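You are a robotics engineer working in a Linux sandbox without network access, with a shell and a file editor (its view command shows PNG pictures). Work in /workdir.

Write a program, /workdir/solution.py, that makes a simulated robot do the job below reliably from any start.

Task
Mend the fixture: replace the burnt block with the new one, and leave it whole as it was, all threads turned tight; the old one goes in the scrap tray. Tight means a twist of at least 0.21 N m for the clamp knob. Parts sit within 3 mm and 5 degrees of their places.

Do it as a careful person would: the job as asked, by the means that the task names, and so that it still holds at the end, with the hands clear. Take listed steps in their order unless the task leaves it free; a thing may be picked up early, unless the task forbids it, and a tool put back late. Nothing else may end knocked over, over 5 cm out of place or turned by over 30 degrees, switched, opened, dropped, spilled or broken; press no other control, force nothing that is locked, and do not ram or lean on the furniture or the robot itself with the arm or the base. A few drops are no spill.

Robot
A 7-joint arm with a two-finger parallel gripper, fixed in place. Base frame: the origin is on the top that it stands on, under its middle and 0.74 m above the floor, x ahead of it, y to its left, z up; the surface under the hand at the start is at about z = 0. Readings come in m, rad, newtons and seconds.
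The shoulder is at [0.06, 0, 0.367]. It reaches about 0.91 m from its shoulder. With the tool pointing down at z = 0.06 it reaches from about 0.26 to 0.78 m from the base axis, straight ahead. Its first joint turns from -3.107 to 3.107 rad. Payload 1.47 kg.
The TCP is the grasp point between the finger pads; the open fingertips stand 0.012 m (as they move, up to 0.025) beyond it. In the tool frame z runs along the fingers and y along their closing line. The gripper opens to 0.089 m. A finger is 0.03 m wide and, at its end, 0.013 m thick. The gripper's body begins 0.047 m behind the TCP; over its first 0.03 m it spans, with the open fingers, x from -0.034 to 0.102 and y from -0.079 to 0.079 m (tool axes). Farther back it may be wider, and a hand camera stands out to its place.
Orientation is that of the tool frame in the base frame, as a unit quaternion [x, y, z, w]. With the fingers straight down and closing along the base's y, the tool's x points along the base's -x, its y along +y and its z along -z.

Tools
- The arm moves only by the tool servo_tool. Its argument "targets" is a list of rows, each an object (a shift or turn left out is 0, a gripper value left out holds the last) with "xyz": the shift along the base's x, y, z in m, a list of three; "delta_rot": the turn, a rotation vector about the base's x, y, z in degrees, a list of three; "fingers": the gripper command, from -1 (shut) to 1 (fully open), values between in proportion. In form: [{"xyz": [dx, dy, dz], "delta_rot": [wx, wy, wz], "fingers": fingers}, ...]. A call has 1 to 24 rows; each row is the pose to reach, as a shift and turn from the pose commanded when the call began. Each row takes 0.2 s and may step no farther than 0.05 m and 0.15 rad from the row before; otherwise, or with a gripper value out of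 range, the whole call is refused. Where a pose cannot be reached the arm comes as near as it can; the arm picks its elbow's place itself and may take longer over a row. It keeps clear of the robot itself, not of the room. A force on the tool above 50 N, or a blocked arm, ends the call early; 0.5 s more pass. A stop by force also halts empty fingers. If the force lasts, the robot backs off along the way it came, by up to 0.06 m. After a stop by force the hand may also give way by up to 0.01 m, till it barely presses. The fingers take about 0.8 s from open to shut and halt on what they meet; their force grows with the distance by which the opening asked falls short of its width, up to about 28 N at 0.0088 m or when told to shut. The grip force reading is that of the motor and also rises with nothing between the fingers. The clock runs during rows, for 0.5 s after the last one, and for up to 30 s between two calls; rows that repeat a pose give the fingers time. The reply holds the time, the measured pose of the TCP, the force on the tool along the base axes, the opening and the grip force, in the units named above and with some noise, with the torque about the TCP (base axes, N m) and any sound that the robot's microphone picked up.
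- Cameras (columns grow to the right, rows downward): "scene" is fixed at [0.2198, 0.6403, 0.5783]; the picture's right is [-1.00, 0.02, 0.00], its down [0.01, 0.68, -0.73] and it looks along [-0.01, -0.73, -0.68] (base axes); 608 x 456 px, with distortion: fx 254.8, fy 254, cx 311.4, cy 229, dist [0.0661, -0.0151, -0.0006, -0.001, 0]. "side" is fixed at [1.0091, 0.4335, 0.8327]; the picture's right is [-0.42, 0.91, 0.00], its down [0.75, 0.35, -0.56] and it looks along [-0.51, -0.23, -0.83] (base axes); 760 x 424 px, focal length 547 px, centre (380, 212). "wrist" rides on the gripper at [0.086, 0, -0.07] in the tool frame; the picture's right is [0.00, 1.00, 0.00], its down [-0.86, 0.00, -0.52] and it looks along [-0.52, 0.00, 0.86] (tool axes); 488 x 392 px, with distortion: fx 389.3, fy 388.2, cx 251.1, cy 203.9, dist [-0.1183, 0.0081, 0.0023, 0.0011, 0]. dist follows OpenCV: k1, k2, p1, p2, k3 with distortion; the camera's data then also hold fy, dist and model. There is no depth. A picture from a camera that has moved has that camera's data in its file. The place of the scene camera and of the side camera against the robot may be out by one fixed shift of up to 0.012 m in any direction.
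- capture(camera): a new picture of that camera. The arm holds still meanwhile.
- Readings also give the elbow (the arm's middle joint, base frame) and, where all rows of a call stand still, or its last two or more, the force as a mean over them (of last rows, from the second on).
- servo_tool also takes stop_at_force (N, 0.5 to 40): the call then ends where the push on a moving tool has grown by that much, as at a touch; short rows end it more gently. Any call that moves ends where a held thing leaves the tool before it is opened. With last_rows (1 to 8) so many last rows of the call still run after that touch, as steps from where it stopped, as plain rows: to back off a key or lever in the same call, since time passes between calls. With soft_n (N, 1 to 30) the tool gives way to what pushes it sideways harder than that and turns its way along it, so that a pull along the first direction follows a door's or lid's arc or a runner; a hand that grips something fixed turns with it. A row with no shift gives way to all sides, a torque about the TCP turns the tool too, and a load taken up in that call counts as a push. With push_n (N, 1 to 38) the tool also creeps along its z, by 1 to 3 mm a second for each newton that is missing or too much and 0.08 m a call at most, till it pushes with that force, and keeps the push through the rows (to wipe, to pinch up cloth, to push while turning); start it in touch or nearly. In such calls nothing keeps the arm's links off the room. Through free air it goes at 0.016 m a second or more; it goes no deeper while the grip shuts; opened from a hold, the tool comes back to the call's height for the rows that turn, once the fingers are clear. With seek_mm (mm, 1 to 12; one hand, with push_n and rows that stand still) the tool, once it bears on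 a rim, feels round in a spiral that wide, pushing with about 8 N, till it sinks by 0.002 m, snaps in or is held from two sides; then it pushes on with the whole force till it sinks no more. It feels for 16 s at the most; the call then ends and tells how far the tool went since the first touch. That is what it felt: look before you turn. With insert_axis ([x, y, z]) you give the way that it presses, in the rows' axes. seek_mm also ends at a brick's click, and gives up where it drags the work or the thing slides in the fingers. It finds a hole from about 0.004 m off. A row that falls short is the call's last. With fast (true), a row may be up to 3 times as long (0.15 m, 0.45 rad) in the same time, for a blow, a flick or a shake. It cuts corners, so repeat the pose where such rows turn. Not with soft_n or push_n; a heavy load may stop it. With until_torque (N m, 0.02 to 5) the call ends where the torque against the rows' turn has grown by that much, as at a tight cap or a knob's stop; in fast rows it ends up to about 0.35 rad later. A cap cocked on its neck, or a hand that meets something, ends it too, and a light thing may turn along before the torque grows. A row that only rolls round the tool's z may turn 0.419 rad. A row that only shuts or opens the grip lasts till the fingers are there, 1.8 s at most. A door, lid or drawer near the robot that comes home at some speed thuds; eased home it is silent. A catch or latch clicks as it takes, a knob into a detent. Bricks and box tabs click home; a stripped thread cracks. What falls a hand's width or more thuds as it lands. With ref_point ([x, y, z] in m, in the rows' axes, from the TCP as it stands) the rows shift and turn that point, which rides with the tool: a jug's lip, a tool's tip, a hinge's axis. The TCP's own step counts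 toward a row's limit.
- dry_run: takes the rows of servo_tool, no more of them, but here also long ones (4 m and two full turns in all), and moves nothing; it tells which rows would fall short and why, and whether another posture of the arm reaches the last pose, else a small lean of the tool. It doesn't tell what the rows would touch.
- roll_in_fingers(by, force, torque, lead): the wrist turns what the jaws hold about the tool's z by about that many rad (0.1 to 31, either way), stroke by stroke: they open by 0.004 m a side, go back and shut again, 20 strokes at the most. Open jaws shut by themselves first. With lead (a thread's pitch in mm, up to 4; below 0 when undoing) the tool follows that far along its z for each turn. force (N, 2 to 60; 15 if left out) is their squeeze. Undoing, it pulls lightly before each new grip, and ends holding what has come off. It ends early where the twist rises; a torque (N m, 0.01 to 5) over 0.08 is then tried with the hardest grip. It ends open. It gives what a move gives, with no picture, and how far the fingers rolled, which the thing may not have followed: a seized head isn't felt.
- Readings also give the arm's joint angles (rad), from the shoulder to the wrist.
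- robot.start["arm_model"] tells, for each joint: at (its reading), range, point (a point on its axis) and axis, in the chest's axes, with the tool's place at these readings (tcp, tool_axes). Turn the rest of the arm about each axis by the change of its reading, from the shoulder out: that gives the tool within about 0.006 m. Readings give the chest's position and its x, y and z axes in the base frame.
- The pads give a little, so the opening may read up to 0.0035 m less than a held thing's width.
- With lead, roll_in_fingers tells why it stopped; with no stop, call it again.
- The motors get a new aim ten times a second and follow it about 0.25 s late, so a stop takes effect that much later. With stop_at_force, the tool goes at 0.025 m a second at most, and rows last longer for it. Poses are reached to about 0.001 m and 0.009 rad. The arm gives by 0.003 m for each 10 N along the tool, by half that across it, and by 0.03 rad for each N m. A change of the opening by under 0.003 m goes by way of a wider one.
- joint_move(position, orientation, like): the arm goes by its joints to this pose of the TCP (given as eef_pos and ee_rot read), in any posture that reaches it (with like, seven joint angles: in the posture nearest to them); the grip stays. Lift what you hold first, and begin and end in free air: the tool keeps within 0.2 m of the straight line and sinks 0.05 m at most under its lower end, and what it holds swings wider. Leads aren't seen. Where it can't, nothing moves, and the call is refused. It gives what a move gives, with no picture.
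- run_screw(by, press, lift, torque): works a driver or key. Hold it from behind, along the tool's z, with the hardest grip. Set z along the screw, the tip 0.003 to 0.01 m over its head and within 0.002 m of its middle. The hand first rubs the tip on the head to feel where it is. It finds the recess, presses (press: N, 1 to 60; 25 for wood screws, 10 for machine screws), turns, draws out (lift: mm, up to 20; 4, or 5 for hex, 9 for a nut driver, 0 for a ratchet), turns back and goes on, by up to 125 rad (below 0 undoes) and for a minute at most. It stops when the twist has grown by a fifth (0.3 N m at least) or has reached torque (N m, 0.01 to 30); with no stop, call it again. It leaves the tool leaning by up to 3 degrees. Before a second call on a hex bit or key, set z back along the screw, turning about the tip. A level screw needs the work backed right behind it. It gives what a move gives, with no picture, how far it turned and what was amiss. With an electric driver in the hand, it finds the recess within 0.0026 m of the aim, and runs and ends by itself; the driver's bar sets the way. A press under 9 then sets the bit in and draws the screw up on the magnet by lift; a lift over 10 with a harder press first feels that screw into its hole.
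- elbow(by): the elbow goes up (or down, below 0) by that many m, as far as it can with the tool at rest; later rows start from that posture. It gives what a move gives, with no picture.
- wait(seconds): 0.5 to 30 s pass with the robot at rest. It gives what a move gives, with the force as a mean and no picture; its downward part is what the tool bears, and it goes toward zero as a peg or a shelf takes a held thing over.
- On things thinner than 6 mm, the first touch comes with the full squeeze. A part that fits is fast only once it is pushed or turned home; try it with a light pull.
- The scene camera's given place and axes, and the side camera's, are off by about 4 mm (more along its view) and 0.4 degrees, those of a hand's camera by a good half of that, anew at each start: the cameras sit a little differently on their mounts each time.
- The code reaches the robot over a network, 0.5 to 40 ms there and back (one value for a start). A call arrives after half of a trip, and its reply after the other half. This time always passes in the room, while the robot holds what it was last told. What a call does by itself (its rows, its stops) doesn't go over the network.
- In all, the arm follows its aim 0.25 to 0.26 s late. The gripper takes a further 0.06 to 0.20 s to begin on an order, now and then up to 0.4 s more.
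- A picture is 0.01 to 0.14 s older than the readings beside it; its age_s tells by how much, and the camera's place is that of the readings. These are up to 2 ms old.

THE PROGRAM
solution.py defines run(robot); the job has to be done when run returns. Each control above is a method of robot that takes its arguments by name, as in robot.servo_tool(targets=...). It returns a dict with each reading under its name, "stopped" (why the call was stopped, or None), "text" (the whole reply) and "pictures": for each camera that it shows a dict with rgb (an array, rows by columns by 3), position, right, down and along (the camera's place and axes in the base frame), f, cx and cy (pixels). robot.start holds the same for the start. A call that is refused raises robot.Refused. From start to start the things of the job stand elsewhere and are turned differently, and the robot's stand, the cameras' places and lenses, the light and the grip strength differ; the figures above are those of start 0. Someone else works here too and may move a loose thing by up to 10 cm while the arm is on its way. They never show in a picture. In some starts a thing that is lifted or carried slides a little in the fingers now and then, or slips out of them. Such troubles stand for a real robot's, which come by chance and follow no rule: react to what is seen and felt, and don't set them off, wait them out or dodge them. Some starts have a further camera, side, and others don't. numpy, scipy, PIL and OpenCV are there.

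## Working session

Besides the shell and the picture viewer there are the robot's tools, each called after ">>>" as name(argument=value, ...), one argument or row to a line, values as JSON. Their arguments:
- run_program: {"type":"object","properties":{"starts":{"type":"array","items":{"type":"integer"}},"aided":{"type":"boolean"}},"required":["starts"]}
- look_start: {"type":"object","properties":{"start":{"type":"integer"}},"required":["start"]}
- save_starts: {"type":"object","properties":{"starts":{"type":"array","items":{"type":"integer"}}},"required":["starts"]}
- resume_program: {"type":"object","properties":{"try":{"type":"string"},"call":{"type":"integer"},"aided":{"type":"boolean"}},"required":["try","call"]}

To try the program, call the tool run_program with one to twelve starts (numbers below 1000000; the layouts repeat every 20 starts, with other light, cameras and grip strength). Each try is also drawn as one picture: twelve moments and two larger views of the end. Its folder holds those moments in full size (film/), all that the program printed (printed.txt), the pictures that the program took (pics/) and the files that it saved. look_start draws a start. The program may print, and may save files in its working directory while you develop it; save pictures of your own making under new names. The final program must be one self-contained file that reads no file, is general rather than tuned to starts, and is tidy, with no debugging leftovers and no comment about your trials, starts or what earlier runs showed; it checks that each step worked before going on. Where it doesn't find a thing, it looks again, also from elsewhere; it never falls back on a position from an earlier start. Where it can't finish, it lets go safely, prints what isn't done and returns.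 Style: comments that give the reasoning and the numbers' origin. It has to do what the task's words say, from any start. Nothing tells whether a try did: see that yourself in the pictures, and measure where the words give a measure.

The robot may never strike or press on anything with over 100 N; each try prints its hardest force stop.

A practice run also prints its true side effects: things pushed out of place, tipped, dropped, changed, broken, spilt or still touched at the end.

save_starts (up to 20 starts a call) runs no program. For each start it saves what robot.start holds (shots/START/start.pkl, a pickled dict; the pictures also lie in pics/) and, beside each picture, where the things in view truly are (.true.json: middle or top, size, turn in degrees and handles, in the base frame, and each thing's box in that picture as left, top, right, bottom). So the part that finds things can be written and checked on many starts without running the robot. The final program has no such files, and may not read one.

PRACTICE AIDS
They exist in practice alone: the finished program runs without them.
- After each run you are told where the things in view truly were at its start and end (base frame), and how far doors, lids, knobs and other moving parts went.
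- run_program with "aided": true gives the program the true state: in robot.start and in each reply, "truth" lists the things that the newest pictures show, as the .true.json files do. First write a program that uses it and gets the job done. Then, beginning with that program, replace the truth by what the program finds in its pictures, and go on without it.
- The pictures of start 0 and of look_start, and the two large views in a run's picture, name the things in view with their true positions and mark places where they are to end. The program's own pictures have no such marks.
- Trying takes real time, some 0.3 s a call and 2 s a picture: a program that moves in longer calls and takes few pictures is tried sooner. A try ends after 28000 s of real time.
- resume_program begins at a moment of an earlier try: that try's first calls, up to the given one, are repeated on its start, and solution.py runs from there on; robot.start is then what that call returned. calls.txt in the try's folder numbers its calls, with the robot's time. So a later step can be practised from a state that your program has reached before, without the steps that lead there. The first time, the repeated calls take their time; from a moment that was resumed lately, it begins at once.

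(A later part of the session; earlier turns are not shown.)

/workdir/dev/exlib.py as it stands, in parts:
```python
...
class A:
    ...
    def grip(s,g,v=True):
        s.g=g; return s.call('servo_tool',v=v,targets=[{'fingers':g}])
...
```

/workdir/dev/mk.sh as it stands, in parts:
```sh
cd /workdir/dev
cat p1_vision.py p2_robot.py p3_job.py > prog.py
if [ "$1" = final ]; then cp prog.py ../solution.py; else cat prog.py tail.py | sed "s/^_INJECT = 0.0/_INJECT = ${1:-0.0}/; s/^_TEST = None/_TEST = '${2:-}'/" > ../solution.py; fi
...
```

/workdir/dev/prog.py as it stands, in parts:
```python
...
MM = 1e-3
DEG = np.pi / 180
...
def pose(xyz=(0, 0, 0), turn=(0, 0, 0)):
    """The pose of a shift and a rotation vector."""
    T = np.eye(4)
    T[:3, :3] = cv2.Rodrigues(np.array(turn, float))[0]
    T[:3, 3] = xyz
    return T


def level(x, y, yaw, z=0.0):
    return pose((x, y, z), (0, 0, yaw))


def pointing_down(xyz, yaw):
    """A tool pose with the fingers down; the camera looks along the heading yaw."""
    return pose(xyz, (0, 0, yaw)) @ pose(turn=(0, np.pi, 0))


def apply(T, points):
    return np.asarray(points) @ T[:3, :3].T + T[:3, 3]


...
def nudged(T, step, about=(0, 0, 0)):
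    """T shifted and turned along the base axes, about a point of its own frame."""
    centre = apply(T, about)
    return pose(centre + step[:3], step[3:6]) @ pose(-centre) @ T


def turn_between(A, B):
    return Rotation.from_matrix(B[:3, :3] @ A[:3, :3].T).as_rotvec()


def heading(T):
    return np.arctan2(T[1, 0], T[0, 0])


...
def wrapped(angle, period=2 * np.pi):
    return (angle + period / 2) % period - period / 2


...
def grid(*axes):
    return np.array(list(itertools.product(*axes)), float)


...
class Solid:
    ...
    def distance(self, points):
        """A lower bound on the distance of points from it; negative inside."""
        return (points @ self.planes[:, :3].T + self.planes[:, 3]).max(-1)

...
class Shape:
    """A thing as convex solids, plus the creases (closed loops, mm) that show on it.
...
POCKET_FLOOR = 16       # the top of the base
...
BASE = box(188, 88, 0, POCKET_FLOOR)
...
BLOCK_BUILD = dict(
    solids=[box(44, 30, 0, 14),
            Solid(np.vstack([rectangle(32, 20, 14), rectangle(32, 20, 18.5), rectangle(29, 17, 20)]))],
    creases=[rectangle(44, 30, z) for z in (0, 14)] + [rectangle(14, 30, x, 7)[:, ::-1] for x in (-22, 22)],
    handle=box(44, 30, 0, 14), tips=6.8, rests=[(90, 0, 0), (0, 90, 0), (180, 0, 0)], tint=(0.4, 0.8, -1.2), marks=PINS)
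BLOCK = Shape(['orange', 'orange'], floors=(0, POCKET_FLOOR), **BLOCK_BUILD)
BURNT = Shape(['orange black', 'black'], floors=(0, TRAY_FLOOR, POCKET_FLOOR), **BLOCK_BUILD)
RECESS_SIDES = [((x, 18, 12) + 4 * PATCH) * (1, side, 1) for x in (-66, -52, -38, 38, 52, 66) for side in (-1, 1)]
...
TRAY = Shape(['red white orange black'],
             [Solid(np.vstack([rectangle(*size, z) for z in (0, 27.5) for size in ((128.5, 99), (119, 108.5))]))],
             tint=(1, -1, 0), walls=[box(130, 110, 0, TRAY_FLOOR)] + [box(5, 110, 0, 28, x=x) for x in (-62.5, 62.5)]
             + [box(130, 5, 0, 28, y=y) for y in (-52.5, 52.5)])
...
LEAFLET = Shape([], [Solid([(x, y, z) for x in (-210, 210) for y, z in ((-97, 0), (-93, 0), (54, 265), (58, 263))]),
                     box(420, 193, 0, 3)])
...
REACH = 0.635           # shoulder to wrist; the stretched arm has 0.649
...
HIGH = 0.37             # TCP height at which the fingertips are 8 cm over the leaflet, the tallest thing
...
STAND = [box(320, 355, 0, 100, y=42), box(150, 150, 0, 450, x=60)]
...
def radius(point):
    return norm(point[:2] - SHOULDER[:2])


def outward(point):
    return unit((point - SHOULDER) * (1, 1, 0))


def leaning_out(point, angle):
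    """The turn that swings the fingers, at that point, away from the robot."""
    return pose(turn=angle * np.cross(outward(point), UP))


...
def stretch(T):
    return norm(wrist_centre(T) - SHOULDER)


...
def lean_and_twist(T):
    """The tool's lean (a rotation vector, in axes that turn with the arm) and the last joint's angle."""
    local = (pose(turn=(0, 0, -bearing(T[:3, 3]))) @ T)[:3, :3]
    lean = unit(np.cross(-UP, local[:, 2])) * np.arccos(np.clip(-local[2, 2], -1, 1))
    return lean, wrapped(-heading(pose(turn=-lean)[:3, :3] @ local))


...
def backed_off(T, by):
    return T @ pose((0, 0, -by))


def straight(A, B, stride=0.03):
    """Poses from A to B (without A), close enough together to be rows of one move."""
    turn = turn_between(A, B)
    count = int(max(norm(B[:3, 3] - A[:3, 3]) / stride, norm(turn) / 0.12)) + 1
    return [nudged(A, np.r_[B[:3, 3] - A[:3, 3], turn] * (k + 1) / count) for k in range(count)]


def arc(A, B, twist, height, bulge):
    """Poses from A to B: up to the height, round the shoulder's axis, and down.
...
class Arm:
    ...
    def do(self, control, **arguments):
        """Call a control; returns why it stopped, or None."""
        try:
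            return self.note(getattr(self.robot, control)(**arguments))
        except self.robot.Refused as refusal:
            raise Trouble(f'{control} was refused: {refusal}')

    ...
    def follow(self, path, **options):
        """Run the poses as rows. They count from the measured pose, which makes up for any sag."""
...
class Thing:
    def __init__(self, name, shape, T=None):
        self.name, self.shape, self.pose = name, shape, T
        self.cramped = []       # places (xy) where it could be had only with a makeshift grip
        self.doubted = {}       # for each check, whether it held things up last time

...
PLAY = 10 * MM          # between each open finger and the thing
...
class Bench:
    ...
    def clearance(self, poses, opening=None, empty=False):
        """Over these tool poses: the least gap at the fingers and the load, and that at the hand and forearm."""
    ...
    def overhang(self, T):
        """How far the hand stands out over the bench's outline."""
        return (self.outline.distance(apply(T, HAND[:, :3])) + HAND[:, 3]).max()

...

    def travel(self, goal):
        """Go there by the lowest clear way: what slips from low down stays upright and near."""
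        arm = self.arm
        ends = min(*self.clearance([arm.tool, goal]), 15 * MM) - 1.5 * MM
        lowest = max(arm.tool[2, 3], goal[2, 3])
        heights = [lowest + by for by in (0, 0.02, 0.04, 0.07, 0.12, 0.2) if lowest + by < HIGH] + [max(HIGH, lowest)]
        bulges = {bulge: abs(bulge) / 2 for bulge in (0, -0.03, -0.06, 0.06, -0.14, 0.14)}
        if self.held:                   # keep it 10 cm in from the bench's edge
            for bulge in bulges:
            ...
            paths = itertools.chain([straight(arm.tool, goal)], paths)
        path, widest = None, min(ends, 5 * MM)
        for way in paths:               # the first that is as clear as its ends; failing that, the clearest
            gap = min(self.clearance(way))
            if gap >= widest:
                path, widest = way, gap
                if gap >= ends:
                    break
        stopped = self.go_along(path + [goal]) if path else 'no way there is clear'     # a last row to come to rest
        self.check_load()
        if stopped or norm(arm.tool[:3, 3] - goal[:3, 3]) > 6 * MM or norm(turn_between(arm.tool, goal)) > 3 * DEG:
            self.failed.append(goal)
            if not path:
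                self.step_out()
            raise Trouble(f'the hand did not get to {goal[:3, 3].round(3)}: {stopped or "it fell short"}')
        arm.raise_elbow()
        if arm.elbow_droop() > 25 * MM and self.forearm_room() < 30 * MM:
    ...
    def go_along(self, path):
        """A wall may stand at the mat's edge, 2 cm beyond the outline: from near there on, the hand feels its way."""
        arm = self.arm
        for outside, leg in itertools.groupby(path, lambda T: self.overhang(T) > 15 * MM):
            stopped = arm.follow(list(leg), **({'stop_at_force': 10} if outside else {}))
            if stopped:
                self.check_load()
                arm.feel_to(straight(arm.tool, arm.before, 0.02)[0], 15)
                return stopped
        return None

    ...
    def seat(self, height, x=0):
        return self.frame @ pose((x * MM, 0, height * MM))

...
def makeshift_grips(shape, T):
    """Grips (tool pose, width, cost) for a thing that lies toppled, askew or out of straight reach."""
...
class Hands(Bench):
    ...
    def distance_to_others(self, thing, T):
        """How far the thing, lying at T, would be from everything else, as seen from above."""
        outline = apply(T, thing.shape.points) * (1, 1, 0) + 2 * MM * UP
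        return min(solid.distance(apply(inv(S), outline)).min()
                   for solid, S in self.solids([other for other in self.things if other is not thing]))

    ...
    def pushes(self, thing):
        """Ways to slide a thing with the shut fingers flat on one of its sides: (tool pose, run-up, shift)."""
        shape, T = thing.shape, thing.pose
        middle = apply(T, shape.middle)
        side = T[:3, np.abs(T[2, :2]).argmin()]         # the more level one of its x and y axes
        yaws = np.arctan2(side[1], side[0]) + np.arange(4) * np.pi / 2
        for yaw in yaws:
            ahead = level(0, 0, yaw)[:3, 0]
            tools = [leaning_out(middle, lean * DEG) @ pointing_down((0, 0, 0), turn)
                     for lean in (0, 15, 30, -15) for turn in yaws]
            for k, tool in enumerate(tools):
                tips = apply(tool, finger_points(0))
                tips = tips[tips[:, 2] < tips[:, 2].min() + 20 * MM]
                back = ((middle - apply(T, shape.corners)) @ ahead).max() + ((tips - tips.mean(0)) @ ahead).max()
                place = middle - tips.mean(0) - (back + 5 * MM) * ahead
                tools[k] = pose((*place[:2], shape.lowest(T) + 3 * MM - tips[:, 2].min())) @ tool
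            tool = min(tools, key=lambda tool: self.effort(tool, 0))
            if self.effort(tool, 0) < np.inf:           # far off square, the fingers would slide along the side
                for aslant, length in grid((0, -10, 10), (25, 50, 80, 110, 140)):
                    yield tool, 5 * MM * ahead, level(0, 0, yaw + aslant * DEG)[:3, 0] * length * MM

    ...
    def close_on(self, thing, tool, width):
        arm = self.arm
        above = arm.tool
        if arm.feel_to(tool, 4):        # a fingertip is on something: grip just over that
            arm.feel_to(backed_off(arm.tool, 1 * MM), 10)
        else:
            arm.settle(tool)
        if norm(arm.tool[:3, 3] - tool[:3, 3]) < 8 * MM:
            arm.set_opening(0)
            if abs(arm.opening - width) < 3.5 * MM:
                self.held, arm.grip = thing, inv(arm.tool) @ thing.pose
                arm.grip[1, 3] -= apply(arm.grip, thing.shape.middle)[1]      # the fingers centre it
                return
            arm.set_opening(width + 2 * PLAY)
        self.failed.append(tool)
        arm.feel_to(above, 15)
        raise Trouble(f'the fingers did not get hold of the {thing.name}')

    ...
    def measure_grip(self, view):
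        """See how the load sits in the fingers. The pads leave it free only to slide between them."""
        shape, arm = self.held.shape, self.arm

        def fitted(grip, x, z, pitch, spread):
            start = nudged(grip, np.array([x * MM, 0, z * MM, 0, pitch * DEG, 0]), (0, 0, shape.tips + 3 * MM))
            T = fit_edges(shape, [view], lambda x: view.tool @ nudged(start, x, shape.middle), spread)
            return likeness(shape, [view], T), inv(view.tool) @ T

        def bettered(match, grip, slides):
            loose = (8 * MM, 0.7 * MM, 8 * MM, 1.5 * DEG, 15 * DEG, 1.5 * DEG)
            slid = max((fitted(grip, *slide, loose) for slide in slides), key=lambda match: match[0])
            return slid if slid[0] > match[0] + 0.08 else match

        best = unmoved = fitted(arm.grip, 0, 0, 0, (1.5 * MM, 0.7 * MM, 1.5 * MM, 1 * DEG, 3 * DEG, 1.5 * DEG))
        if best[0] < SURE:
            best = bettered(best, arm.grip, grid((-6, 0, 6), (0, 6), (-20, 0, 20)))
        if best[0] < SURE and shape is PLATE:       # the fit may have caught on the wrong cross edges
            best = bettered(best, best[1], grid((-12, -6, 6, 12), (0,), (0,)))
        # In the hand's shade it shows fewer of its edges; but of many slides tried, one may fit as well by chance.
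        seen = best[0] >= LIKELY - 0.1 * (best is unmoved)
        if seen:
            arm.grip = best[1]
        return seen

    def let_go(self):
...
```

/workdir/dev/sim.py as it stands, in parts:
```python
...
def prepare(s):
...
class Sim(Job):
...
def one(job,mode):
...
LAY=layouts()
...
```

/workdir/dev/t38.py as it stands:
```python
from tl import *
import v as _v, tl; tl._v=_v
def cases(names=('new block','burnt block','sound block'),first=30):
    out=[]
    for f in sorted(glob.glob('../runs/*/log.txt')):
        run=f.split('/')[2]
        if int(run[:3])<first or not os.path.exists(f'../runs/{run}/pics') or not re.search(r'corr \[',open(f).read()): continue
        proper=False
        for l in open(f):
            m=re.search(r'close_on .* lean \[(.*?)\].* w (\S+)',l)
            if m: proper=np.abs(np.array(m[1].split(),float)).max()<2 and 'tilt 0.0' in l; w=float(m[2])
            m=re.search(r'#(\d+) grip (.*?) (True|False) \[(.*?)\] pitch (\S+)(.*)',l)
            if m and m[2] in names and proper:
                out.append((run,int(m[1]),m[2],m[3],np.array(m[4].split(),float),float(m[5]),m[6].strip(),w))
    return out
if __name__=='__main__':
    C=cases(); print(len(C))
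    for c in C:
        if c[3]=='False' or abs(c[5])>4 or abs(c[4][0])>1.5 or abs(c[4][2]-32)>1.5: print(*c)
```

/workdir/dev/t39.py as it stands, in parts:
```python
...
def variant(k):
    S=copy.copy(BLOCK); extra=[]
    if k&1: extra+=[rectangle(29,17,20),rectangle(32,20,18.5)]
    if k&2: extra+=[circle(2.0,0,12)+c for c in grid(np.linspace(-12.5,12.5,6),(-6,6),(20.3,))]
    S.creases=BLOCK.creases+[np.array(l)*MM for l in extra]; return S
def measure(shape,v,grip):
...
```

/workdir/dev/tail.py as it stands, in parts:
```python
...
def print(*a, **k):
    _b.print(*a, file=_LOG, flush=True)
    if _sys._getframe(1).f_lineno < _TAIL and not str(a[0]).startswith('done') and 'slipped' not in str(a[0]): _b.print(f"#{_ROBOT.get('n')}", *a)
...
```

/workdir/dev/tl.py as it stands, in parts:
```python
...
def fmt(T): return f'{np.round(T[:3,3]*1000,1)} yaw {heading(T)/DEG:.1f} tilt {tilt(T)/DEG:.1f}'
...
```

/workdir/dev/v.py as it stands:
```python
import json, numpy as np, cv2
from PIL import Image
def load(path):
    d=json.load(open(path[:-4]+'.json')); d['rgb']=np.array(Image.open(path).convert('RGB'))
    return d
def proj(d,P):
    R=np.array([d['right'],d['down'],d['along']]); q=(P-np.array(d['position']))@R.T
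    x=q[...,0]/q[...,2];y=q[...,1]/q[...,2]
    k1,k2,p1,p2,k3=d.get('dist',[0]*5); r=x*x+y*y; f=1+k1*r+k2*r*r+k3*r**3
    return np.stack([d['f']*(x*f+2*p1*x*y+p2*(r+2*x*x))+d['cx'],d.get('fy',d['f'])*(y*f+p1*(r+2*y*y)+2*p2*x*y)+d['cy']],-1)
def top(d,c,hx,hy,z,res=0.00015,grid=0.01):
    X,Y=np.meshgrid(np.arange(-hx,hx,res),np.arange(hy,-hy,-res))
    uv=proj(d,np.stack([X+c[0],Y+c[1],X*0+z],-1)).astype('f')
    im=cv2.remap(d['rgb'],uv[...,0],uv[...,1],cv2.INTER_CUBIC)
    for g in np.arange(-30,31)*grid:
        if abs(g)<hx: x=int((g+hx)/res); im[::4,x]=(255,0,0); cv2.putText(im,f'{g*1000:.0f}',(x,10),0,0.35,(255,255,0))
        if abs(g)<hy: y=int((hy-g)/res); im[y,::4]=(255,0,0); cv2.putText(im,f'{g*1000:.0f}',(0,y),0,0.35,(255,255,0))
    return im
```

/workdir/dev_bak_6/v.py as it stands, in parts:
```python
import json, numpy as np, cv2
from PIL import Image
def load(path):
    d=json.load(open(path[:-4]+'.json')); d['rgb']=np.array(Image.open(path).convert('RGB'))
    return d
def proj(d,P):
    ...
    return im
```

View /tmp/a.png

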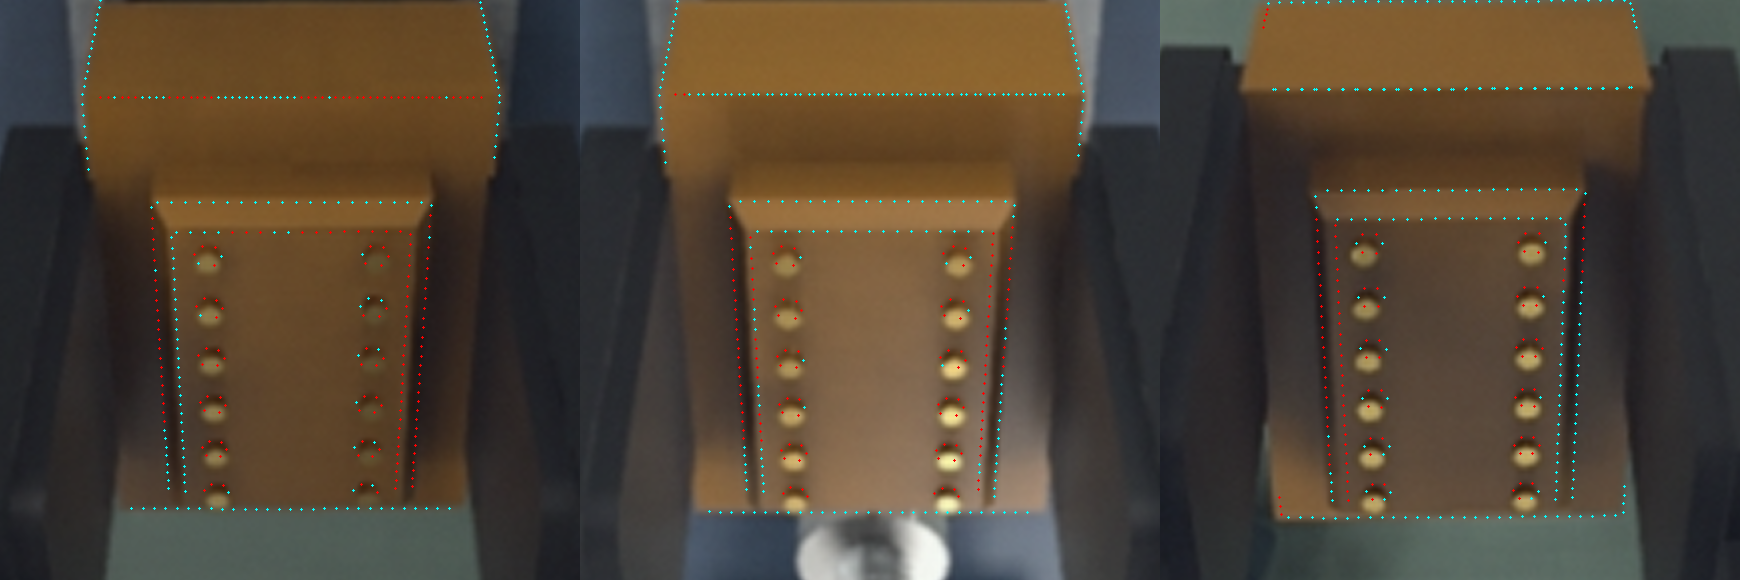

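```bash
cd /workdir/dev; python3 - <<'E'
s=open('t39.py').read()
s=s.replace("    S.creases=","    if k&4: extra+=[[(16*e,-10,18.5),(16*e,10,18.5),(14.5*e,8.5,20),(14.5*e,-8.5,20)] for e in (-1,1)]\n    if k&8: extra+=[[(16*e,-9,18.5),(16*e,9,18.5)] for e in (-1,1)]\n    S.creases=")
open('t39.py','w').write(s)
E
(OMP_NUM_THREADS=1 python3 t39.py 4 > /tmp/o0 2>&1 &  OMP_NUM_THREADS=1 python3 t39.py 8 > /tmp/o1 2>&1; wait); cat /tmp/o0 /tmp/o1
```

```text
4 041_start230 167 0.71 [ 2.21 31.82 -3.49] 0.88 [-0.56 34.52  1.89]
4 043_start220 210 0.57 [ 0.35 32.74  0.99] 0.57 [  4.14  37.19 -22.9 ]
4 050_start283 162 0.51 [ 1.27 32.54 -3.45] 0.55 [  2.13  36.23 -12.52]
4 057_start5002 141 0.19 [ 0.67 32.89  0.31] 0.95 [-10.1   31.9    7.26]
4 057_start5022 135 0.34 [ 0.03 30.86 -2.63] 0.77 [-0.08 36.52  1.17]
4 057_start5055 125 0.49 [-0.61 30.9   1.75] 0.44 [-2.79 27.2  33.28]
variant 4 62
[[ 0.52 -0.34 -1.1  31.2  -1.88]
 [ 0.68 -0.24 -0.49 31.93  0.77]
 [ 0.75 -0.19 -0.19 32.27  1.02]
 [ 0.84 -0.11  0.14 32.71  1.38]
 [ 0.96  0.04  0.69 32.98  1.8 ]]
8 038_start202 137 0.67 [ 1.86 31.76 -3.68] 0.69 [-1.15 34.53  2.2 ]
8 041_start222 244 0.58 [ 1.31 31.52 -4.14] 0.61 [-0.17 31.14  3.84]
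8 041_start230 167 0.73 [ 2.27 31.76 -3.74] 0.90 [-0.93 34.88  2.17]
8 042_start220 185 0.63 [ 1.36 31.74 -4.08] 0.66 [-0.06 31.19  4.06]
8 042_start231 186 0.71 [-0.61 32.2   1.03] 0.77 [-3.17 34.52  2.38]
8 042_start235 163 0.63 [ 1.74 32.57 -3.5 ] 0.90 [-1.97 36.08  2.72]
8 049_start266 162 0.55 [ 0.14 33.09  1.14] 0.56 [-3.31 31.44 30.74]
8 050_start283 162 0.56 [ 1.31 32.52 -3.53] 0.66 [  0.69  37.57 -10.25]
8 050_start294 142 0.66 [ 1.83 31.22 -3.98] 0.73 [ 0.47 30.66  3.65]
8 057_start5002 141 0.18 [ 0.93 32.66  0.1 ] 0.96 [-10.18  31.97   7.32]
8 057_start5022 135 0.63 [ 1.95 34.07 -3.66] 0.72 [-1.57 37.99  2.15]
variant 8 62
[[ 0.56 -0.32 -1.26 31.23 -3.98]
 [ 0.66 -0.22 -0.53 31.79  0.55]
 [ 0.74 -0.14 -0.25 32.25  1.  ]
 [ 0.84 -0.02  0.23 32.65  1.36]
 [ 0.97  0.1   1.82 32.97  1.86]]
```

```bash
cd /workdir/dev; cat t17.py | head -40; (OMP_NUM_THREADS=1 timeout 550 python3 t17.py 0 4 > /tmp/before17 2>&1); tail -15 /tmp/before17
```

```text
# every layout, all poses jittered, grips a little off: does each step still find a way?
from sim import *
def go(a):
    s,seeds=a; prep=prepare(s); res=[]
    for seed in seeds:
        job=Sim(s,prep); rng=job.rng=np.random.default_rng(seed*100003+s)
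        for t in (job.tray,job.leaflet,job.new):
            t.pose=nudged(t.pose,np.r_[rng.uniform(-7,7,2)*MM,0,0,0,rng.uniform(-3,3)*DEG])
        job.disturb=lambda *a:None
        res+=[(s,seed,*o) for o in one(job,'move')]
    return res
if __name__=='__main__':
    from multiprocessing import Pool
    print(sorted(LAY))
    with Pool(2) as p: res=sum(p.map(go,[(s,range(int(sys.argv[1]),int(sys.argv[2]))) for s in sorted(LAY)],1),[])
    print(collections.Counter((r[2],sum(l.startswith('pick') for l in r[4]) if r[3] else 'FAIL') for r in res).most_common())
    for r in res:
        if not r[3] or any(l.startswith(('!','noview')) for l in r[4]) or sum(l.startswith('pick') for l in r[4])>1: print(r[:4],' '.join(r[4][:9]))
(6, 1, 'new', True) pick44/8 down[645, 144]t0 pick30/0 seat
(6, 2, 'new', True) pick44/45 down[691, 130]t0 pick30/0 seat
(6, 3, 'new', False) !the fingers have no room at the ne !the fingers have no room at the ne !the fingers have no room at the ne !the fingers have no room at the ne !the fingers have no room at the ne !the fingers have no room at the ne !the fingers have no room at the ne !the fingers have no room at the ne !the fingers have no room at the ne
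(13, 0, 'new', True) pick44/8 down[645, 235]t0 pick30/0 seat
(13, 1, 'new', True) pick44/8 down[645, 235]t0 pick30/0 seat
(13, 2, 'new', True) pick44/8 down[645, 235]t0 pick30/0 seat
(13, 3, 'new', True) pick44/8 down[643, 236]t0 pick30/0 seat
(14, 0, 'new', True) pick44/8 down[105, -605]t0 pick30/0 seat
(14, 1, 'new', True) pick44/15 down[106, -605]t0 pick30/0 seat
(14, 2, 'new', True) pick44/15 down[89, -606]t0 pick30/0 seat
(14, 3, 'new', True) pick44/15 down[90, -606]t0 pick30/0 seat
(19, 0, 'new', True) pick30/15 down[91, 339]t0 pick30/0 seat
(19, 1, 'new', True) pick44/15 down[150, 370]t0 pick30/0 seat
(19, 2, 'new', True) pick44/15 down[90, 326]t0 pick30/0 seat
(19, 3, 'new', True) pick44/15 down[150, 370]t0 pick30/0 seat
```

```bash
cd /workdir/dev; sed -n 70,140p sim.py; cat t19.py | head -30
```

```text
            t.pose=raised(T,-t.shape.lowest(T)); t.pose=pose((*s.rng.normal(0,.7*MM,2),0))@t.pose
            s.log.append(f'down{np.round(t.pose[:2,3]*1000).astype(int).tolist()}t{tilt(t.pose)/DEG:.0f}')
        else: t.pose=raised(t.pose,3*MM); s.log.append('seat')
    def unscrew(s):
        s.arm.follow([tool_pose(np.r_[s.frame[:2,3],.054+proper_grip(KNOB)[2,3]],0)]); s.arm.opening=.032
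        s.held,s.arm.grip=s.knob,inv(proper_grip(KNOB)); s.lift()
    def disturb(s,t,mode):
        rng=s.rng; base=t.pose[:2,3]
        if mode=='drop': base=base+(s.frame[:2,3]-base)*rng.random()
        for _ in range(300):
            a=rng.uniform(0,6.283); xy=base+rng.uniform(.02,.1)*np.array([np.cos(a),np.sin(a)])
            rest=np.eye(4) if mode=='move' or t is s.plate else t.shape.rests[rng.integers(len(t.shape.rests))]
            T=t.shape.resting(level(0,0,heading(t.pose)+rng.uniform(-1,1)*(.5 if mode=='move' or t is s.plate else 3.14))@rest,xy)
            P=apply(T,t.shape.points)
            if s.distance_to_others(t,T)>1*MM and s.outline.distance(P).max()<-.01 and STAND[0].distance(P).min()>.005 and s.tray.shape.solids[0].distance(apply(inv(s.tray.pose),P)).min()>0 and .15<radius(T[:3,3])<.72:
                t.pose=T; s.log.append(f'{mode}{np.round(xy*1000).astype(int).tolist()}t{tilt(T)/DEG:.0f}d{s.distance_to_others(t,T)*1000:.0f}'); return
def one(job,mode):
    out=[]
    for name,thing,step in (('knob off',None,lambda:job.put_aside(job.knob)),('plate off',None,lambda:job.put_aside(job.plate)),
        ('scrap',job.burnt if mode=='drop' else None,lambda:job.bring(job.burnt,lambda T:norm(T[:2,3]-job.tray.pose[:2,3])<.05,job.scrap)),
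        ('new',job.new,lambda:job.put_in_pocket(job.new,job.pocket)),('plate',job.plate,job.put_plate_on),('knob',job.knob,job.put_knob_on)):
        job.log=[]; prog.print=lambda *a:job.log.append('!'+a[0][:34])
        if thing: job.disturb(thing,mode)
        try: step(); ok=True
        except Stuck: ok=False
        out.append((name,ok,job.log))
        if not ok: break
    return out
LAY=layouts()
def go(a):
    s,mode,seeds=a; prep=prepare(s); res=[]
    for seed in seeds:
        job=Sim(s,prep); job.rng=np.random.default_rng(seed*100003+s)
        res+=[(s,seed,*o) for o in one(job,mode)]
    return res
if __name__=='__main__':
    from multiprocessing import Pool
    mode=sys.argv[1]; seeds=range(int(sys.argv[2]),int(sys.argv[3])); starts=[int(a) for a in sys.argv[4:]] or sorted(LAY)
    with Pool(2) as p: res=sum(p.map(go,[(s,mode,seeds) for s in starts],1),[])
    print(len(starts),'starts',collections.Counter((r[2],sum(l.startswith('pick') for l in r[4]) if r[3] else 'FAIL') for r in res).most_common())
    for r in res:
        if not r[3] or sum(l.startswith(('pick','!')) for l in r[4])>(2 if mode=='move' else 4): print(r[:4],' '.join(r[4][:9]))
from sim import *
import faulthandler
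def go(a):
    s,mode,seeds=a; prep=prepare(s); res=[]
    for seed in seeds:
        t=time.time()
        job=Sim(s,prep); job.rng=np.random.default_rng(seed*100003+s)
        r=[(s,seed,*o) for o in one(job,mode)]; res+=r
        builtins.print(s,seed,'%.0fs'%(time.time()-t),[(x[2],' '.join(x[4][:8])) for x in r if not x[3]],flush=True)
    return res
if __name__=='__main__':
    from multiprocessing import Pool
    mode=sys.argv[1]; seeds=range(int(sys.argv[2]),int(sys.argv[3]))
    with Pool(2) as p: res=sum(p.map(go,[(s,mode,seeds) for s in sorted(LAY)],1),[])
    print(collections.Counter((r[2],sum(l.startswith('pick') for l in r[4]) if r[3] else 'FAIL') for r in res).most_common())
```

```bash
cd /workdir/dev; head -3 /tmp/before17 | cut -c1-400; cat > /tmp/e.py <<'E'
def sub(f,o,n):
    s=open(f).read(); assert s.count(o)==1,(f,s.count(o),o); open(f,'w').write(s.replace(o,n))
P1,P2,P3='p1_vision.py','p2_robot.py','p3_job.py'
sub(P1,"""BURNT = Shape(""","""# In the fingers its outline fits two pitches, 30 degrees apart; from so close, its top's chamfers tell which it is.
CHAMFERS = [np.array([(16, -10, 18.5), (16, 10, 18.5), (14.5, 8.5, 20), (14.5, -8.5, 20)]) * (end, 1, 1)
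            for end in (-1, 1)]
HELD_BLOCK = Shape(['orange', 'orange'], **{**BLOCK_BUILD, 'creases': BLOCK_BUILD['creases'] + CHAMFERS})
BURNT = Shape(""")
sub(P3,"""        shape, arm = self.held.shape, self.arm

        def fitted(grip""","""        shape, arm = HELD_BLOCK if self.held.shape is BLOCK else self.held.shape, self.arm

        def fitted(grip""")
sub(P3,"""        if seen:
            arm.grip = best[1]
        return seen""","""        if seen:
            arm.grip = best[1]
        self.held.shaky = not seen or best is not unmoved
        return seen""")
sub(P3,"""                self.held, arm.grip = thing, inv(arm.tool) @ thing.pose
""","""                self.held, arm.grip, thing.shaky = thing, inv(arm.tool) @ thing.pose, False
""")
sub(P2,"""        self.doubted = {} ""","""        self.shaky = False      # whether it has slid in the fingers, or could not be made out there
        self.doubted = {} """)
s=open(P2).read()
a=s.index("    def travel(self, goal):"); b=s.index("        stopped = self.go_along(path + [goal])")
s=s[:a]+'''    def ways_to(self, goal):
        """Paths to the goal, the lowest first: what slips from low down stays upright and near."""
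        arm = self.arm
        if norm(goal[:3, 3] - arm.tool[:3, 3]) < 0.12 and norm(turn_between(arm.tool, goal)) < 15 * DEG:
            yield straight(arm.tool, goal)
        lowest = max(arm.tool[2, 3], goal[2, 3])
        heights = [lowest + by for by in (0, 0.02, 0.04, 0.07, 0.12, 0.2) if lowest + by < HIGH] + [max(HIGH, lowest)]
        bulges = {bulge: abs(bulge) / 2 for bulge in (0, -0.03, -0.06, 0.06, -0.14, 0.14)}
        if self.held:                   # keep it 10 cm in from the bench's edge
            for bulge in bulges:
                way = np.array(arc(arm.tool, goal, arm.twist, lowest, bulge))[:, :3, 3]
                bulges[bulge] += max(self.outline.distance(way).max() + 0.1, 0)
        for height, bulge in sorted(itertools.product(heights, bulges), key=lambda way: way[0] + bulges[way[1]]):
            yield arc(arm.tool, goal, arm.twist, height, bulge)

    def clear_way(self, goal):
        """The first path that is as clear as its ends; failing that, the clearest, if any will do. However tight
        the ends are, the fingers and the load keep 10 mm in between: else the stud could pass between two rows."""
        ends = [self.arm.tool, goal]
        wanted = np.minimum(self.clearance(ends), 15 * MM) - 1.5 * MM
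        path, best = None, -np.inf
        for way in self.ways_to(goal):
            gaps = self.clearance(way)
            between = [T for T in way if all(norm((T - end)[:2, 3]) > 10 * MM or norm(turn_between(end, T)) > 10 * DEG
                                             for end in ends)]
            spare = min(*(gaps - wanted), self.clearance(between)[0] - 10 * MM if between else 0)
            if min(gaps) >= min(*wanted, 5 * MM) and spare > best + 0.5 * MM:
                path, best = way, spare
                if spare > -0.5 * MM:
                    break
        return path

    def travel(self, goal):
        arm = self.arm
        path = self.clear_way(goal)
'''+s[b:]
open(P2,'w').write(s)
sub(P2,'''        """A wall may stand at the mat's edge, 2 cm beyond the outline: from near there on, the hand feels its way."""
        arm = self.arm
        for outside, leg in itertools.groupby(path, lambda T: self.overhang(T) > 15 * MM):
            stopped = arm.follow(list(leg), **({'stop_at_force': 10} if outside else {}))
''','''        """The hand feels its way with a load that may not be where it is thought to be;
        and near the mat's edge, 2 cm beyond the outline, where a wall may stand."""
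        arm = self.arm
        shaky = bool(self.held and self.held.shaky)
        for wary, leg in itertools.groupby(path, lambda T: shaky or self.overhang(T) > 15 * MM):
            stopped = arm.follow(list(leg), **({'stop_at_force': 10} if wary else {}))
''')
E
python3 /tmp/e.py; cat p1_vision.py p2_robot.py p3_job.py > prog.py; awk 'length>120' prog.py
cat > t41.py <<'E'
# compare path choice old vs new in the geometry sim: heights, and the situation of the knock
from sim import *
job=Sim(2,prepare(2)); job.rng=np.random.default_rng(0)
job.frame=level(.5193,.2502,-.2*DEG); job.leaflet.pose=level(.5942,-.0115,171.8*DEG); job.tray.pose=level(.296,.3468,20.6*DEG)
job.knob.pose=level(.4795,.3705,0); job.plate.pose=level(.2844,.19,0); job.burnt.pose=level(.2968,.3467,.35,.004); job.sound.pose=job.seat(POCKET_FLOOR,52)
job.arm.tool=pointing_down((.4682,.2503,.0654),0); job.arm.twist=.356; job.arm.opening=.03; job.held=job.new
job.arm.grip=pose((-.0099,0,.0411))@pose(turn=(0,np.pi-31.6*DEG,0))
builtins.print('pitch',np.arctan2(job.arm.grip[0,2],-job.arm.grip[2,2])/DEG,job.clearance([job.arm.tool]))
goal=pointing_down((.624,.156,.055),-.6)@pose(turn=(0,31.6*DEG,0))
p=job.clear_way(goal); builtins.print(np.round(np.array(p)[:,:3,3]*1000).astype(int).tolist(),job.clearance(p[2:-2]))
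E
OMP_NUM_THREADS=1 python3 t41.py; (OMP_NUM_THREADS=1 timeout 550 python3 t17.py 0 4 > /tmp/after17 2>&1); diff /tmp/before17 /tmp/after17 | cut -c1-400
```

```text
[0, 1, 2, 3, 4, 5, 6, 7, 8, 9, 10, 11, 12, 13, 14, 15, 16, 17, 18, 19]
[(('knob off', 0), 80), (('plate off', 1), 80), (('scrap', 1), 80), (('plate', 1), 79), (('knob', 1), 79), (('new', 1), 59), (('new', 2), 20), (('new', 'FAIL'), 1)]
(0, 0, 'new', True) pick44/15 down[569, 265]t0 pick30/0 seat
pitch 31.599999999999998 (np.float64(-0.00822768993134174), np.float64(0.050400000000000014))
[[468, 250, 85], [468, 233, 85], [470, 217, 85], [475, 204, 85], [485, 193, 85], [502, 184, 85], [525, 177, 85], [554, 171, 85], [571, 167, 85], [588, 164, 85], [606, 160, 85], [624, 156, 85], [624, 156, 70], [624, 156, 55]] (np.float64(0.013214312140939172), np.float64(0.012645714572212696))
```

```bash
cd /workdir/dev; cat > t42.py <<'E'
from sim import *
s,seed=6,3
job=Sim(s,prepare(s)); rng=job.rng=np.random.default_rng(seed*100003+s)
builtins.print('orig',fmt(job.new.pose),fmt(job.frame),fmt(job.leaflet.pose),fmt(job.tray.pose))
for t in (job.tray,job.leaflet,job.new):
    t.pose=nudged(t.pose,np.r_[rng.uniform(-7,7,2)*MM,0,0,0,rng.uniform(-3,3)*DEG])
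job.disturb=lambda *a:None
for o in one(job,'move'): builtins.print(o[0],o[1],o[2][:3])
t=job.new; builtins.print(fmt(t.pose),'radius',radius(t.pose[:3,3]),'others',job.distance_to_others(t,t.pose))
for o in job.things:
    if o is not t: builtins.print(o.name,fmt(o.pose),round(min(so.distance(apply(inv(o.pose),apply(t.pose,t.shape.points))).min() for so in o.shape.walls),3))
G=list(makeshift_grips(t.shape,t.pose))
rows=[]
for T,w,c in G:
    f,r=job.clearance([T,backed_off(T,.03)],w+2*PLAY,True); rows.append((round(w,3),round(f,4),round(r,4),round(stretch(T),3),np.round(lean_and_twist(T)[0]/DEG).tolist(),round(lean_and_twist(T)[1],2)))
for r in sorted(set(map(str,[r for r in rows if r[3]<REACH+.01])))[:40]: builtins.print(r)
builtins.print(len(list(job.pushes(t))))
E
OMP_NUM_THREADS=1 python3 t42.py | cut -c1-200 | sed 's/np.float64//g'
```

```text
orig [735.1 -16.    0. ] yaw 13.0 tilt 0.0 [469.9 200.4   0. ] yaw -0.2 tilt 0.0 [438.7 -24.3   0. ] yaw 175.7 tilt 0.0 [279.5 227.1   0. ] yaw 2.3 tilt 0.0
knob off True ['down[481, 325]t0']
plate off True ['pick54/0', 'down[616, 310]t0']
scrap True ['pick30/0', 'down[273, 224]t0']
new False ['!the fingers have no room at the ne', '!the fingers have no room at the ne', '!the fingers have no room at the ne']
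[737.3 -20.6   0. ] yaw 11.1 tilt 0.0 radius 0.6776576322839504 others 0.056844744004802356
knob [480.8 324.8   0. ] yaw -153.9 tilt 0.0 0.392
guide plate [615.5 310.3   0. ] yaw -0.2 tilt 0.0 0.284
burnt block [273.4 223.7   0. ] yaw 1.9 tilt 0.0 0.409
sound block [521.9 200.2  16. ] yaw -0.2 tilt 0.0 0.191
scrap tray [274.1 224.4   0. ] yaw 1.9 tilt 0.0 0.366
leaflet [443.7 -23.6   0. ] yaw 174.7 tilt 0.0 0.057
((0.03), (-0.0013), (-0.0598), (0.48), [10.0, -44.0, 0.0], (-0.23))
((0.03), (0.0029), (-0.0662), (0.489), [13.0, -54.0, 0.0], (-0.23))
((0.03), (0.0033), (-0.0649), (0.498), [12.0, -54.0, 0.0], (-0.23))
((0.03), (0.0035), (-0.0633), (0.493), [8.0, -34.0, 0.0], (-0.23))
((0.03), (0.0035), (-0.0633), (0.493), [8.0, -34.0, 0.0], (2.91))
((0.03), (0.0036), (-0.0554), (0.517), [6.0, -24.0, 0.0], (-0.23))
((0.03), (0.0036), (-0.0554), (0.517), [6.0, -24.0, 0.0], (2.91))
((0.03), (0.0037), (-0.0625), (0.55), [3.0, -15.0, 0.0], (-0.23))
((0.03), (0.0037), (-0.0625), (0.55), [3.0, -15.0, 0.0], (2.92))
((0.03), (0.0038), (-0.068), (0.486), [8.0, -34.0, 0.0], (-0.23))
((0.03), (0.0038), (-0.068), (0.486), [8.0, -34.0, 0.0], (2.91))
((0.03), (0.0039), (-0.0206), (0.643), [-2.0, 8.0, 0.0], (-0.22))
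((0.03), (0.0039), (-0.0206), (0.643), [-2.0, 8.0, 0.0], (2.92))
((0.03), (0.0039), (-0.0577), (0.53), [6.0, -24.0, 0.0], (-0.22))
((0.03), (0.0039), (-0.0577), (0.53), [6.0, -24.0, 0.0], (2.92))
((0.03), (0.0039), (-0.0607), (0.577), [2.0, -8.0, 0.0], (-0.22))
((0.03), (0.0039), (-0.0607), (0.577), [2.0, -8.0, 0.0], (2.92))
((0.03), (0.0039), (-0.064), (0.556), [3.0, -15.0, 0.0], (-0.22))
((0.03), (0.0039), (-0.064), (0.556), [3.0, -15.0, 0.0], (2.92))
((0.03), (0.0039), (-0.0655), (0.508), [8.0, -34.0, 0.0], (-0.22))
((0.03), (0.0039), (-0.0655), (0.508), [8.0, -34.0, 0.0], (2.92))
((0.03), (0.004), (-0.0599), (0.498), [10.0, -44.0, 0.0], (-0.22))
((0.03), (0.004), (-0.0654), (0.562), [3.0, -15.0, 0.0], (-0.22))
((0.03), (0.004), (-0.0654), (0.562), [3.0, -15.0, 0.0], (2.92))
((0.03), (0.0041), (-0.0323), (0.631), [-2.0, 8.0, 0.0], (-0.23))
((0.03), (0.0041), (-0.0323), (0.631), [-2.0, 8.0, 0.0], (2.91))
((0.03), (0.0041), (-0.0568), (0.524), [6.0, -24.0, 0.0], (-0.22))
((0.03), (0.0041), (-0.0568), (0.524), [6.0, -24.0, 0.0], (2.92))
((0.03), (0.0041), (-0.0579), (0.588), [2.0, -8.0, 0.0], (-0.22))
((0.03), (0.0041), (-0.0579), (0.588), [2.0, -8.0, 0.0], (2.92))
((0.03), (0.0041), (-0.0626), (0.568), [2.0, -8.0, 0.0], (-0.23))
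((0.03), (0.0041), (-0.0626), (0.568), [2.0, -8.0, 0.0], (2.91))
((0.03), (0.0042), (-0.0592), (0.535), [3.0, -15.0, 0.0], (-0.23))
((0.03), (0.0042), (-0.0592), (0.535), [3.0, -15.0, 0.0], (2.91))
((0.03), (0.0043), (-0.0426), (0.622), [0.0, -0.0, 0.0], (-0.22))
((0.03), (0.0043), (-0.0426), (0.622), [0.0, -0.0, 0.0], (2.92))
((0.03), (0.0043), (-0.0439), (0.616), [0.0, -0.0, 0.0], (-0.22))
((0.03), (0.0043), (-0.0439), (0.616), [0.0, -0.0, 0.0], (2.92))
((0.03), (0.0043), (-0.0456), (0.609), [0.0, -0.0, 0.0], (-0.22))
((0.03), (0.0043), (-0.0456), (0.609), [0.0, -0.0, 0.0], (2.92))
0
```

```bash
cd /workdir/dev; cat > t43.py <<'E'
from sim import *
for s in sorted(LAY):
    run,(F,L,T,N),p=LAY[s]
    if p<0: F=F@level(0,0,np.pi)
    f=lambda X:'(%4.0f %4.0f %4.0f)'%(*((inv(F)@X)[:2,3]*1000),wrapped(heading(X)-heading(F))/DEG)
    builtins.print(s,'F (%4.0f %4.0f %4.0f)'%(*(F[:2,3]*1000),heading(F)/DEG),'leaf',f(L),'tray',f(T),'new',f(N),'| r new %.0f tray %.0f'%(norm(N[:2,3])*1000,norm(T[:2,3])*1000), 'rs %.0f'%(radius(N[:3,3])*1000))
E
python3 t43.py
```

```text
0 F ( 520  150 -180) leaf (   5  291   -9) tray ( 271  -68 -174) new (-234 -105 -113) | r new 796 tray 330 rs 740
1 F ( 250  480   90) leaf (  77  271    9) tray ( 272   11   13) new (-209  -30  -86) | r new 389 tray 789 rs 348
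2 F ( 520  250 -180) leaf ( -77  260   -8) tray ( 224  -97 -159) new ( -17   85 -171) | r new 562 tray 456 rs 505
3 F ( 200  430   90) leaf (  56  347    2) tray ( 305   -9   -1) new ( -42 -118   15) | r new 501 tray 763 rs 465
4 F ( 250  480   90) leaf ( -57  303   19) tray ( 235    4   -8) new (-338  -29   58) | r new 313 tray 756 rs 261
5 F ( 200 -470   90) leaf (-123  247   -3) tray ( 261  101  -35) new (-189   -5   81) | r new 689 tray 231 rs 674
6 F ( 470  200  180) leaf (  30  225   -4) tray ( 190  -26 -178) new (-266  215 -167) | r new 735 tray 360 rs 675
7 F ( 250 -521   90) leaf (  56  318  -10) tray ( 196  -12   11) new (-166   53  -64) | r new 714 tray 418 rs 700
8 F ( 480 -250    0) leaf ( 128  324  -11) tray ( 228   42   16) new (-238  -48   94) | r new 384 tray 738 rs 350
9 F ( 200  430   90) leaf ( 119  237    4) tray ( 249  -33   30) new (-208 -141   24) | r new 407 tray 718 rs 358
10 F ( 445  233   45) leaf ( 139  275   19) tray ( 234  -84   27) new (-244   -9   15) | r new 284 tray 751 rs 225
11 F ( 420  251  180) leaf ( -28  316    9) tray ( 262  -41  -20) new (-252  119 -143) | r new 685 tray 333 rs 626
12 F ( 445  163   45) leaf ( 108  287    2) tray ( 308   16    2) new (   4   98  -21) | r new 446 tray 761 rs 397
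13 F ( 470  250  180) leaf (   3  323   -4) tray ( 287  -18  -10) new (-230  -85  -68) | r new 776 tray 325 rs 722
14 F ( 250 -520   90) leaf (  16  332  -11) tray ( 258  -23  -15) new (-194   -2  -64) | r new 758 tray 380 rs 740
15 F ( 445  233   45) leaf ( 115  278   -1) tray ( 240  -53  -25) new ( -82 -166    0) | r new 508 tray 748 rs 449
16 F ( 480 -250   -0) leaf (  98  349    0) tray ( 204  -44   -1) new (-184   45   -4) | r new 359 tray 744 rs 312
17 F ( 250 -520   90) leaf ( -28  314  -17) tray ( 287  -40    5) new (-156   50   -9) | r new 705 tray 374 rs 690
18 F ( 520  250  180) leaf (  -4  264    0) tray ( 187   41 -168) new (  39  113 -109) | r new 499 tray 393 rs 442
19 F ( 430  100    0) leaf (  54  263   -8) tray ( 281   32  165) new (-235  165  161) | r new 329 tray 723 rs 297
```

```bash
cd /workdir/dev; cat > t44.py <<'E'
# made-up layouts, drawn from the ranges that the twenty known ones span
from sim import *
import sim
def draw_layout(s,seed,outline):
    rng=np.random.default_rng(seed*1009+s); run,(F,L,T,N),p=LAY0[s]; G=F@level(0,0,np.pi) if p<0 else F
    def dense(shape): return np.vstack([shape.corners,np.insert(grid(*np.linspace(-shape.size[:2]/2,shape.size[:2]/2,12).T),2,.002,axis=1)])
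    placed=[(BASE,F),(STAND[0],np.eye(4))]; out=[]
    for shape,(x0,x1),(y0,y1),yaw,gap,(r0,r1) in((LEAFLET,(-130,140),(225,350),20,.02,(0,2)),(TRAY,(185,310),(-100,100),35,.015,(.23,.79)),(BLOCK,(-340,40),(-170,215),180,.025,(.28,.8))):
        for _ in range(2000):
            X=G@level(rng.uniform(x0,x1)*MM,rng.uniform(y0,y1)*MM,rng.uniform(-yaw,yaw)*DEG); P=apply(X,dense(shape))
            if r0<norm(X[:2,3])<r1 and min(so.distance(apply(inv(S),P)).min() for so,S in placed)>gap and (shape is LEAFLET or outline.distance(P).max()<-.01): break
        else: X=dict(zip((LEAFLET,TRAY,BLOCK),(L,T,N)))[shape]
        placed+=[(so,X) for so in shape.solids]; out.append(X)
    return run,[F,*out],p
LAY0=dict(LAY)
def make(s,seed):
    LAY[s]=LAY0[s]; outline,_=prepare(s); LAY[s]=draw_layout(s,seed,outline)
    job=Sim(s,prepare(s)); job.rng=np.random.default_rng(seed); job.disturb=lambda *a:None
    return job
def go(a):
    s,seed=a; job=make(s,seed); L=[X.copy() for X in LAY[s][1]]; r=one(job,'move')
    bad=[o for o in r if not o[1]]
    if bad:
        t=job.new if bad[0][0]=='new' else job.tray
        builtins.print(s,seed,bad[0][0],'at',np.round(t.pose[:2,3]*1000),'rs %.0f'%(radius(t.pose[:3,3])*1000),'gap %.0f'%(job.distance_to_others(t,t.pose)*1000),' '.join(bad[0][2][:4]),flush=True)
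    return [(s,seed,*o) for o in r]
if __name__=='__main__':
    from multiprocessing import Pool
    jobs=[(s,k) for k in range(int(sys.argv[1]),int(sys.argv[2])) for s in sorted(LAY0)] if len(sys.argv)==3 else [tuple(map(int,a.split(','))) for a in sys.argv[1:]]
    with Pool(2) as p: res=sum(p.map(go,jobs,1),[])
    builtins.print(len(jobs),collections.Counter((r[2],sum(l.startswith('pick') for l in r[4]) if r[3] else 'FAIL') for r in res).most_common())
    builtins.print('troubles',[(r[:3],[l for l in r[4] if l.startswith(('!','noview'))][:2]) for r in res if r[3] and any(l.startswith(('!','noview')) for l in r[4])])
E
OMP_NUM_THREADS=1 timeout 570 python3 t44.py 0 8
```

```text
13 2 new at [742.  37.] rs 683 gap 26 !the fingers have no room at the ne !the fingers have no room at the ne !the fingers have no room at the ne !the fingers have no room at the ne
19 7 new at [ 95. 298.] rs 300 gap 58 !the fingers have no room at the ne !the fingers have no room at the ne !the fingers have no room at the ne !the fingers have no room at the ne
160 [(('knob off', 0), 160), (('plate off', 1), 160), (('scrap', 1), 160), (('plate', 1), 158), (('knob', 1), 158), (('new', 1), 123), (('new', 2), 35), (('new', 'FAIL'), 2)]
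troubles [((19, 2, 'new'), ['!the hand did not get to [0.225 0.3'])]
```

```bash
cd /workdir/dev; cp -r /workdir/dev /workdir/dev_bak_7 2>/dev/null; cat > /tmp/e.py <<'E'
def sub(f,o,n):
    s=open(f).read(); assert s.count(o)==1,(f,s.count(o),o); open(f,'w').write(s.replace(o,n))
P1,P2,P3='p1_vision.py','p2_robot.py','p3_job.py'
sub(P3,"""            tools = [leaning_out(middle, lean * DEG) @ pointing_down((0, 0, 0), turn)
                     for lean in (0, 15, 30, -15) for turn in yaws]
""","""            tools = [pose(turn=aside * outward(middle)) @ leaning_out(middle, lean) @ pointing_down((0, 0, 0), turn)
                     for lean, aside in grid((0, 15, 30, -15), (0, 20, -20)) * DEG for turn in yaws]
""")
E
python3 /tmp/e.py; cat p1_vision.py p2_robot.py p3_job.py > prog.py; awk 'length>120' prog.py
cat > t45.py <<'E'
from t44 import *
def jit(s,seed):
    LAY[s]=LAY0[s]; job=Sim(s,prepare(s)); rng=job.rng=np.random.default_rng(seed*100003+s)
    for t in (job.tray,job.leaflet,job.new): t.pose=nudged(t.pose,np.r_[rng.uniform(-7,7,2)*MM,0,0,0,rng.uniform(-3,3)*DEG])
    job.disturb=lambda *a:None; return job
for job in (jit(6,3),make(13,2),make(19,7)):
    t0=time.time(); P=job.new.pose.copy()
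    builtins.print(fmt(P),'leaf',fmt(job.leaflet.pose),'frame',fmt(job.frame))
    builtins.print([(np.round(lean_and_twist(T)[0]/DEG).tolist(),np.round(r*200).tolist()) for T,r,_ in list(job.pushes(job.new))[::15]])
    for o in one(job,'move')[3:4]: builtins.print(o[0],o[1],o[2][:5],'%.0fs'%(time.time()-t0))
E
OMP_NUM_THREADS=1 timeout 570 python3 t45.py
```

```text
[737.3 -20.6   0. ] yaw 11.1 tilt 0.0 leaf [443.7 -23.6   0. ] yaw 174.7 tilt 0.0 frame [469.9 200.4   0. ] yaw -0.2 tilt 0.0
[([-20.0, -1.0, 0.0], [-0.0, 1.0, 0.0]), ([-20.0, -15.0, 0.0], [-1.0, -0.0, 0.0]), ([-20.0, 1.0, 0.0], [0.0, -1.0, 0.0])]
new True ['pick30/0', 'seat'] 11s
[741.7  37.2   0. ] yaw 16.9 tilt 0.0 leaf [495.3 -41.    0. ] yaw -163.0 tilt 0.0 frame [469.9 250.3   0. ] yaw -0.1 tilt 0.0
[([-20.0, -1.0, 0.0], [-0.0, 1.0, 0.0]), ([-20.0, -15.0, 0.0], [-1.0, -0.0, 0.0]), ([-20.0, 1.0, 0.0], [0.0, -1.0, 0.0])]
new False ['!the fingers have no room at the ne', '!the fingers have no room at the ne', '!the fingers have no room at the ne', '!the fingers have no room at the ne', '!the fingers have no room at the ne'] 41s
[ 95.2 298.1   0. ] yaw 98.3 tilt 0.0 leaf [352.  435.3   0. ] yaw 17.1 tilt 0.0 frame [429.9  99.9   0. ] yaw 0.1 tilt 0.0
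[([-20.0, 15.0, 0.0], [-0.0, 1.0, 0.0]), ([-20.0, -2.0, 0.0], [-1.0, -0.0, 0.0]), ([-0.0, -15.0, 0.0], [0.0, -1.0, 0.0]), ([2.0, 15.0, -0.0], [1.0, 0.0, 0.0])]
new True ['pick44/0', 'down[300, 221]t0', 'pick30/0', 'seat'] 14s
```

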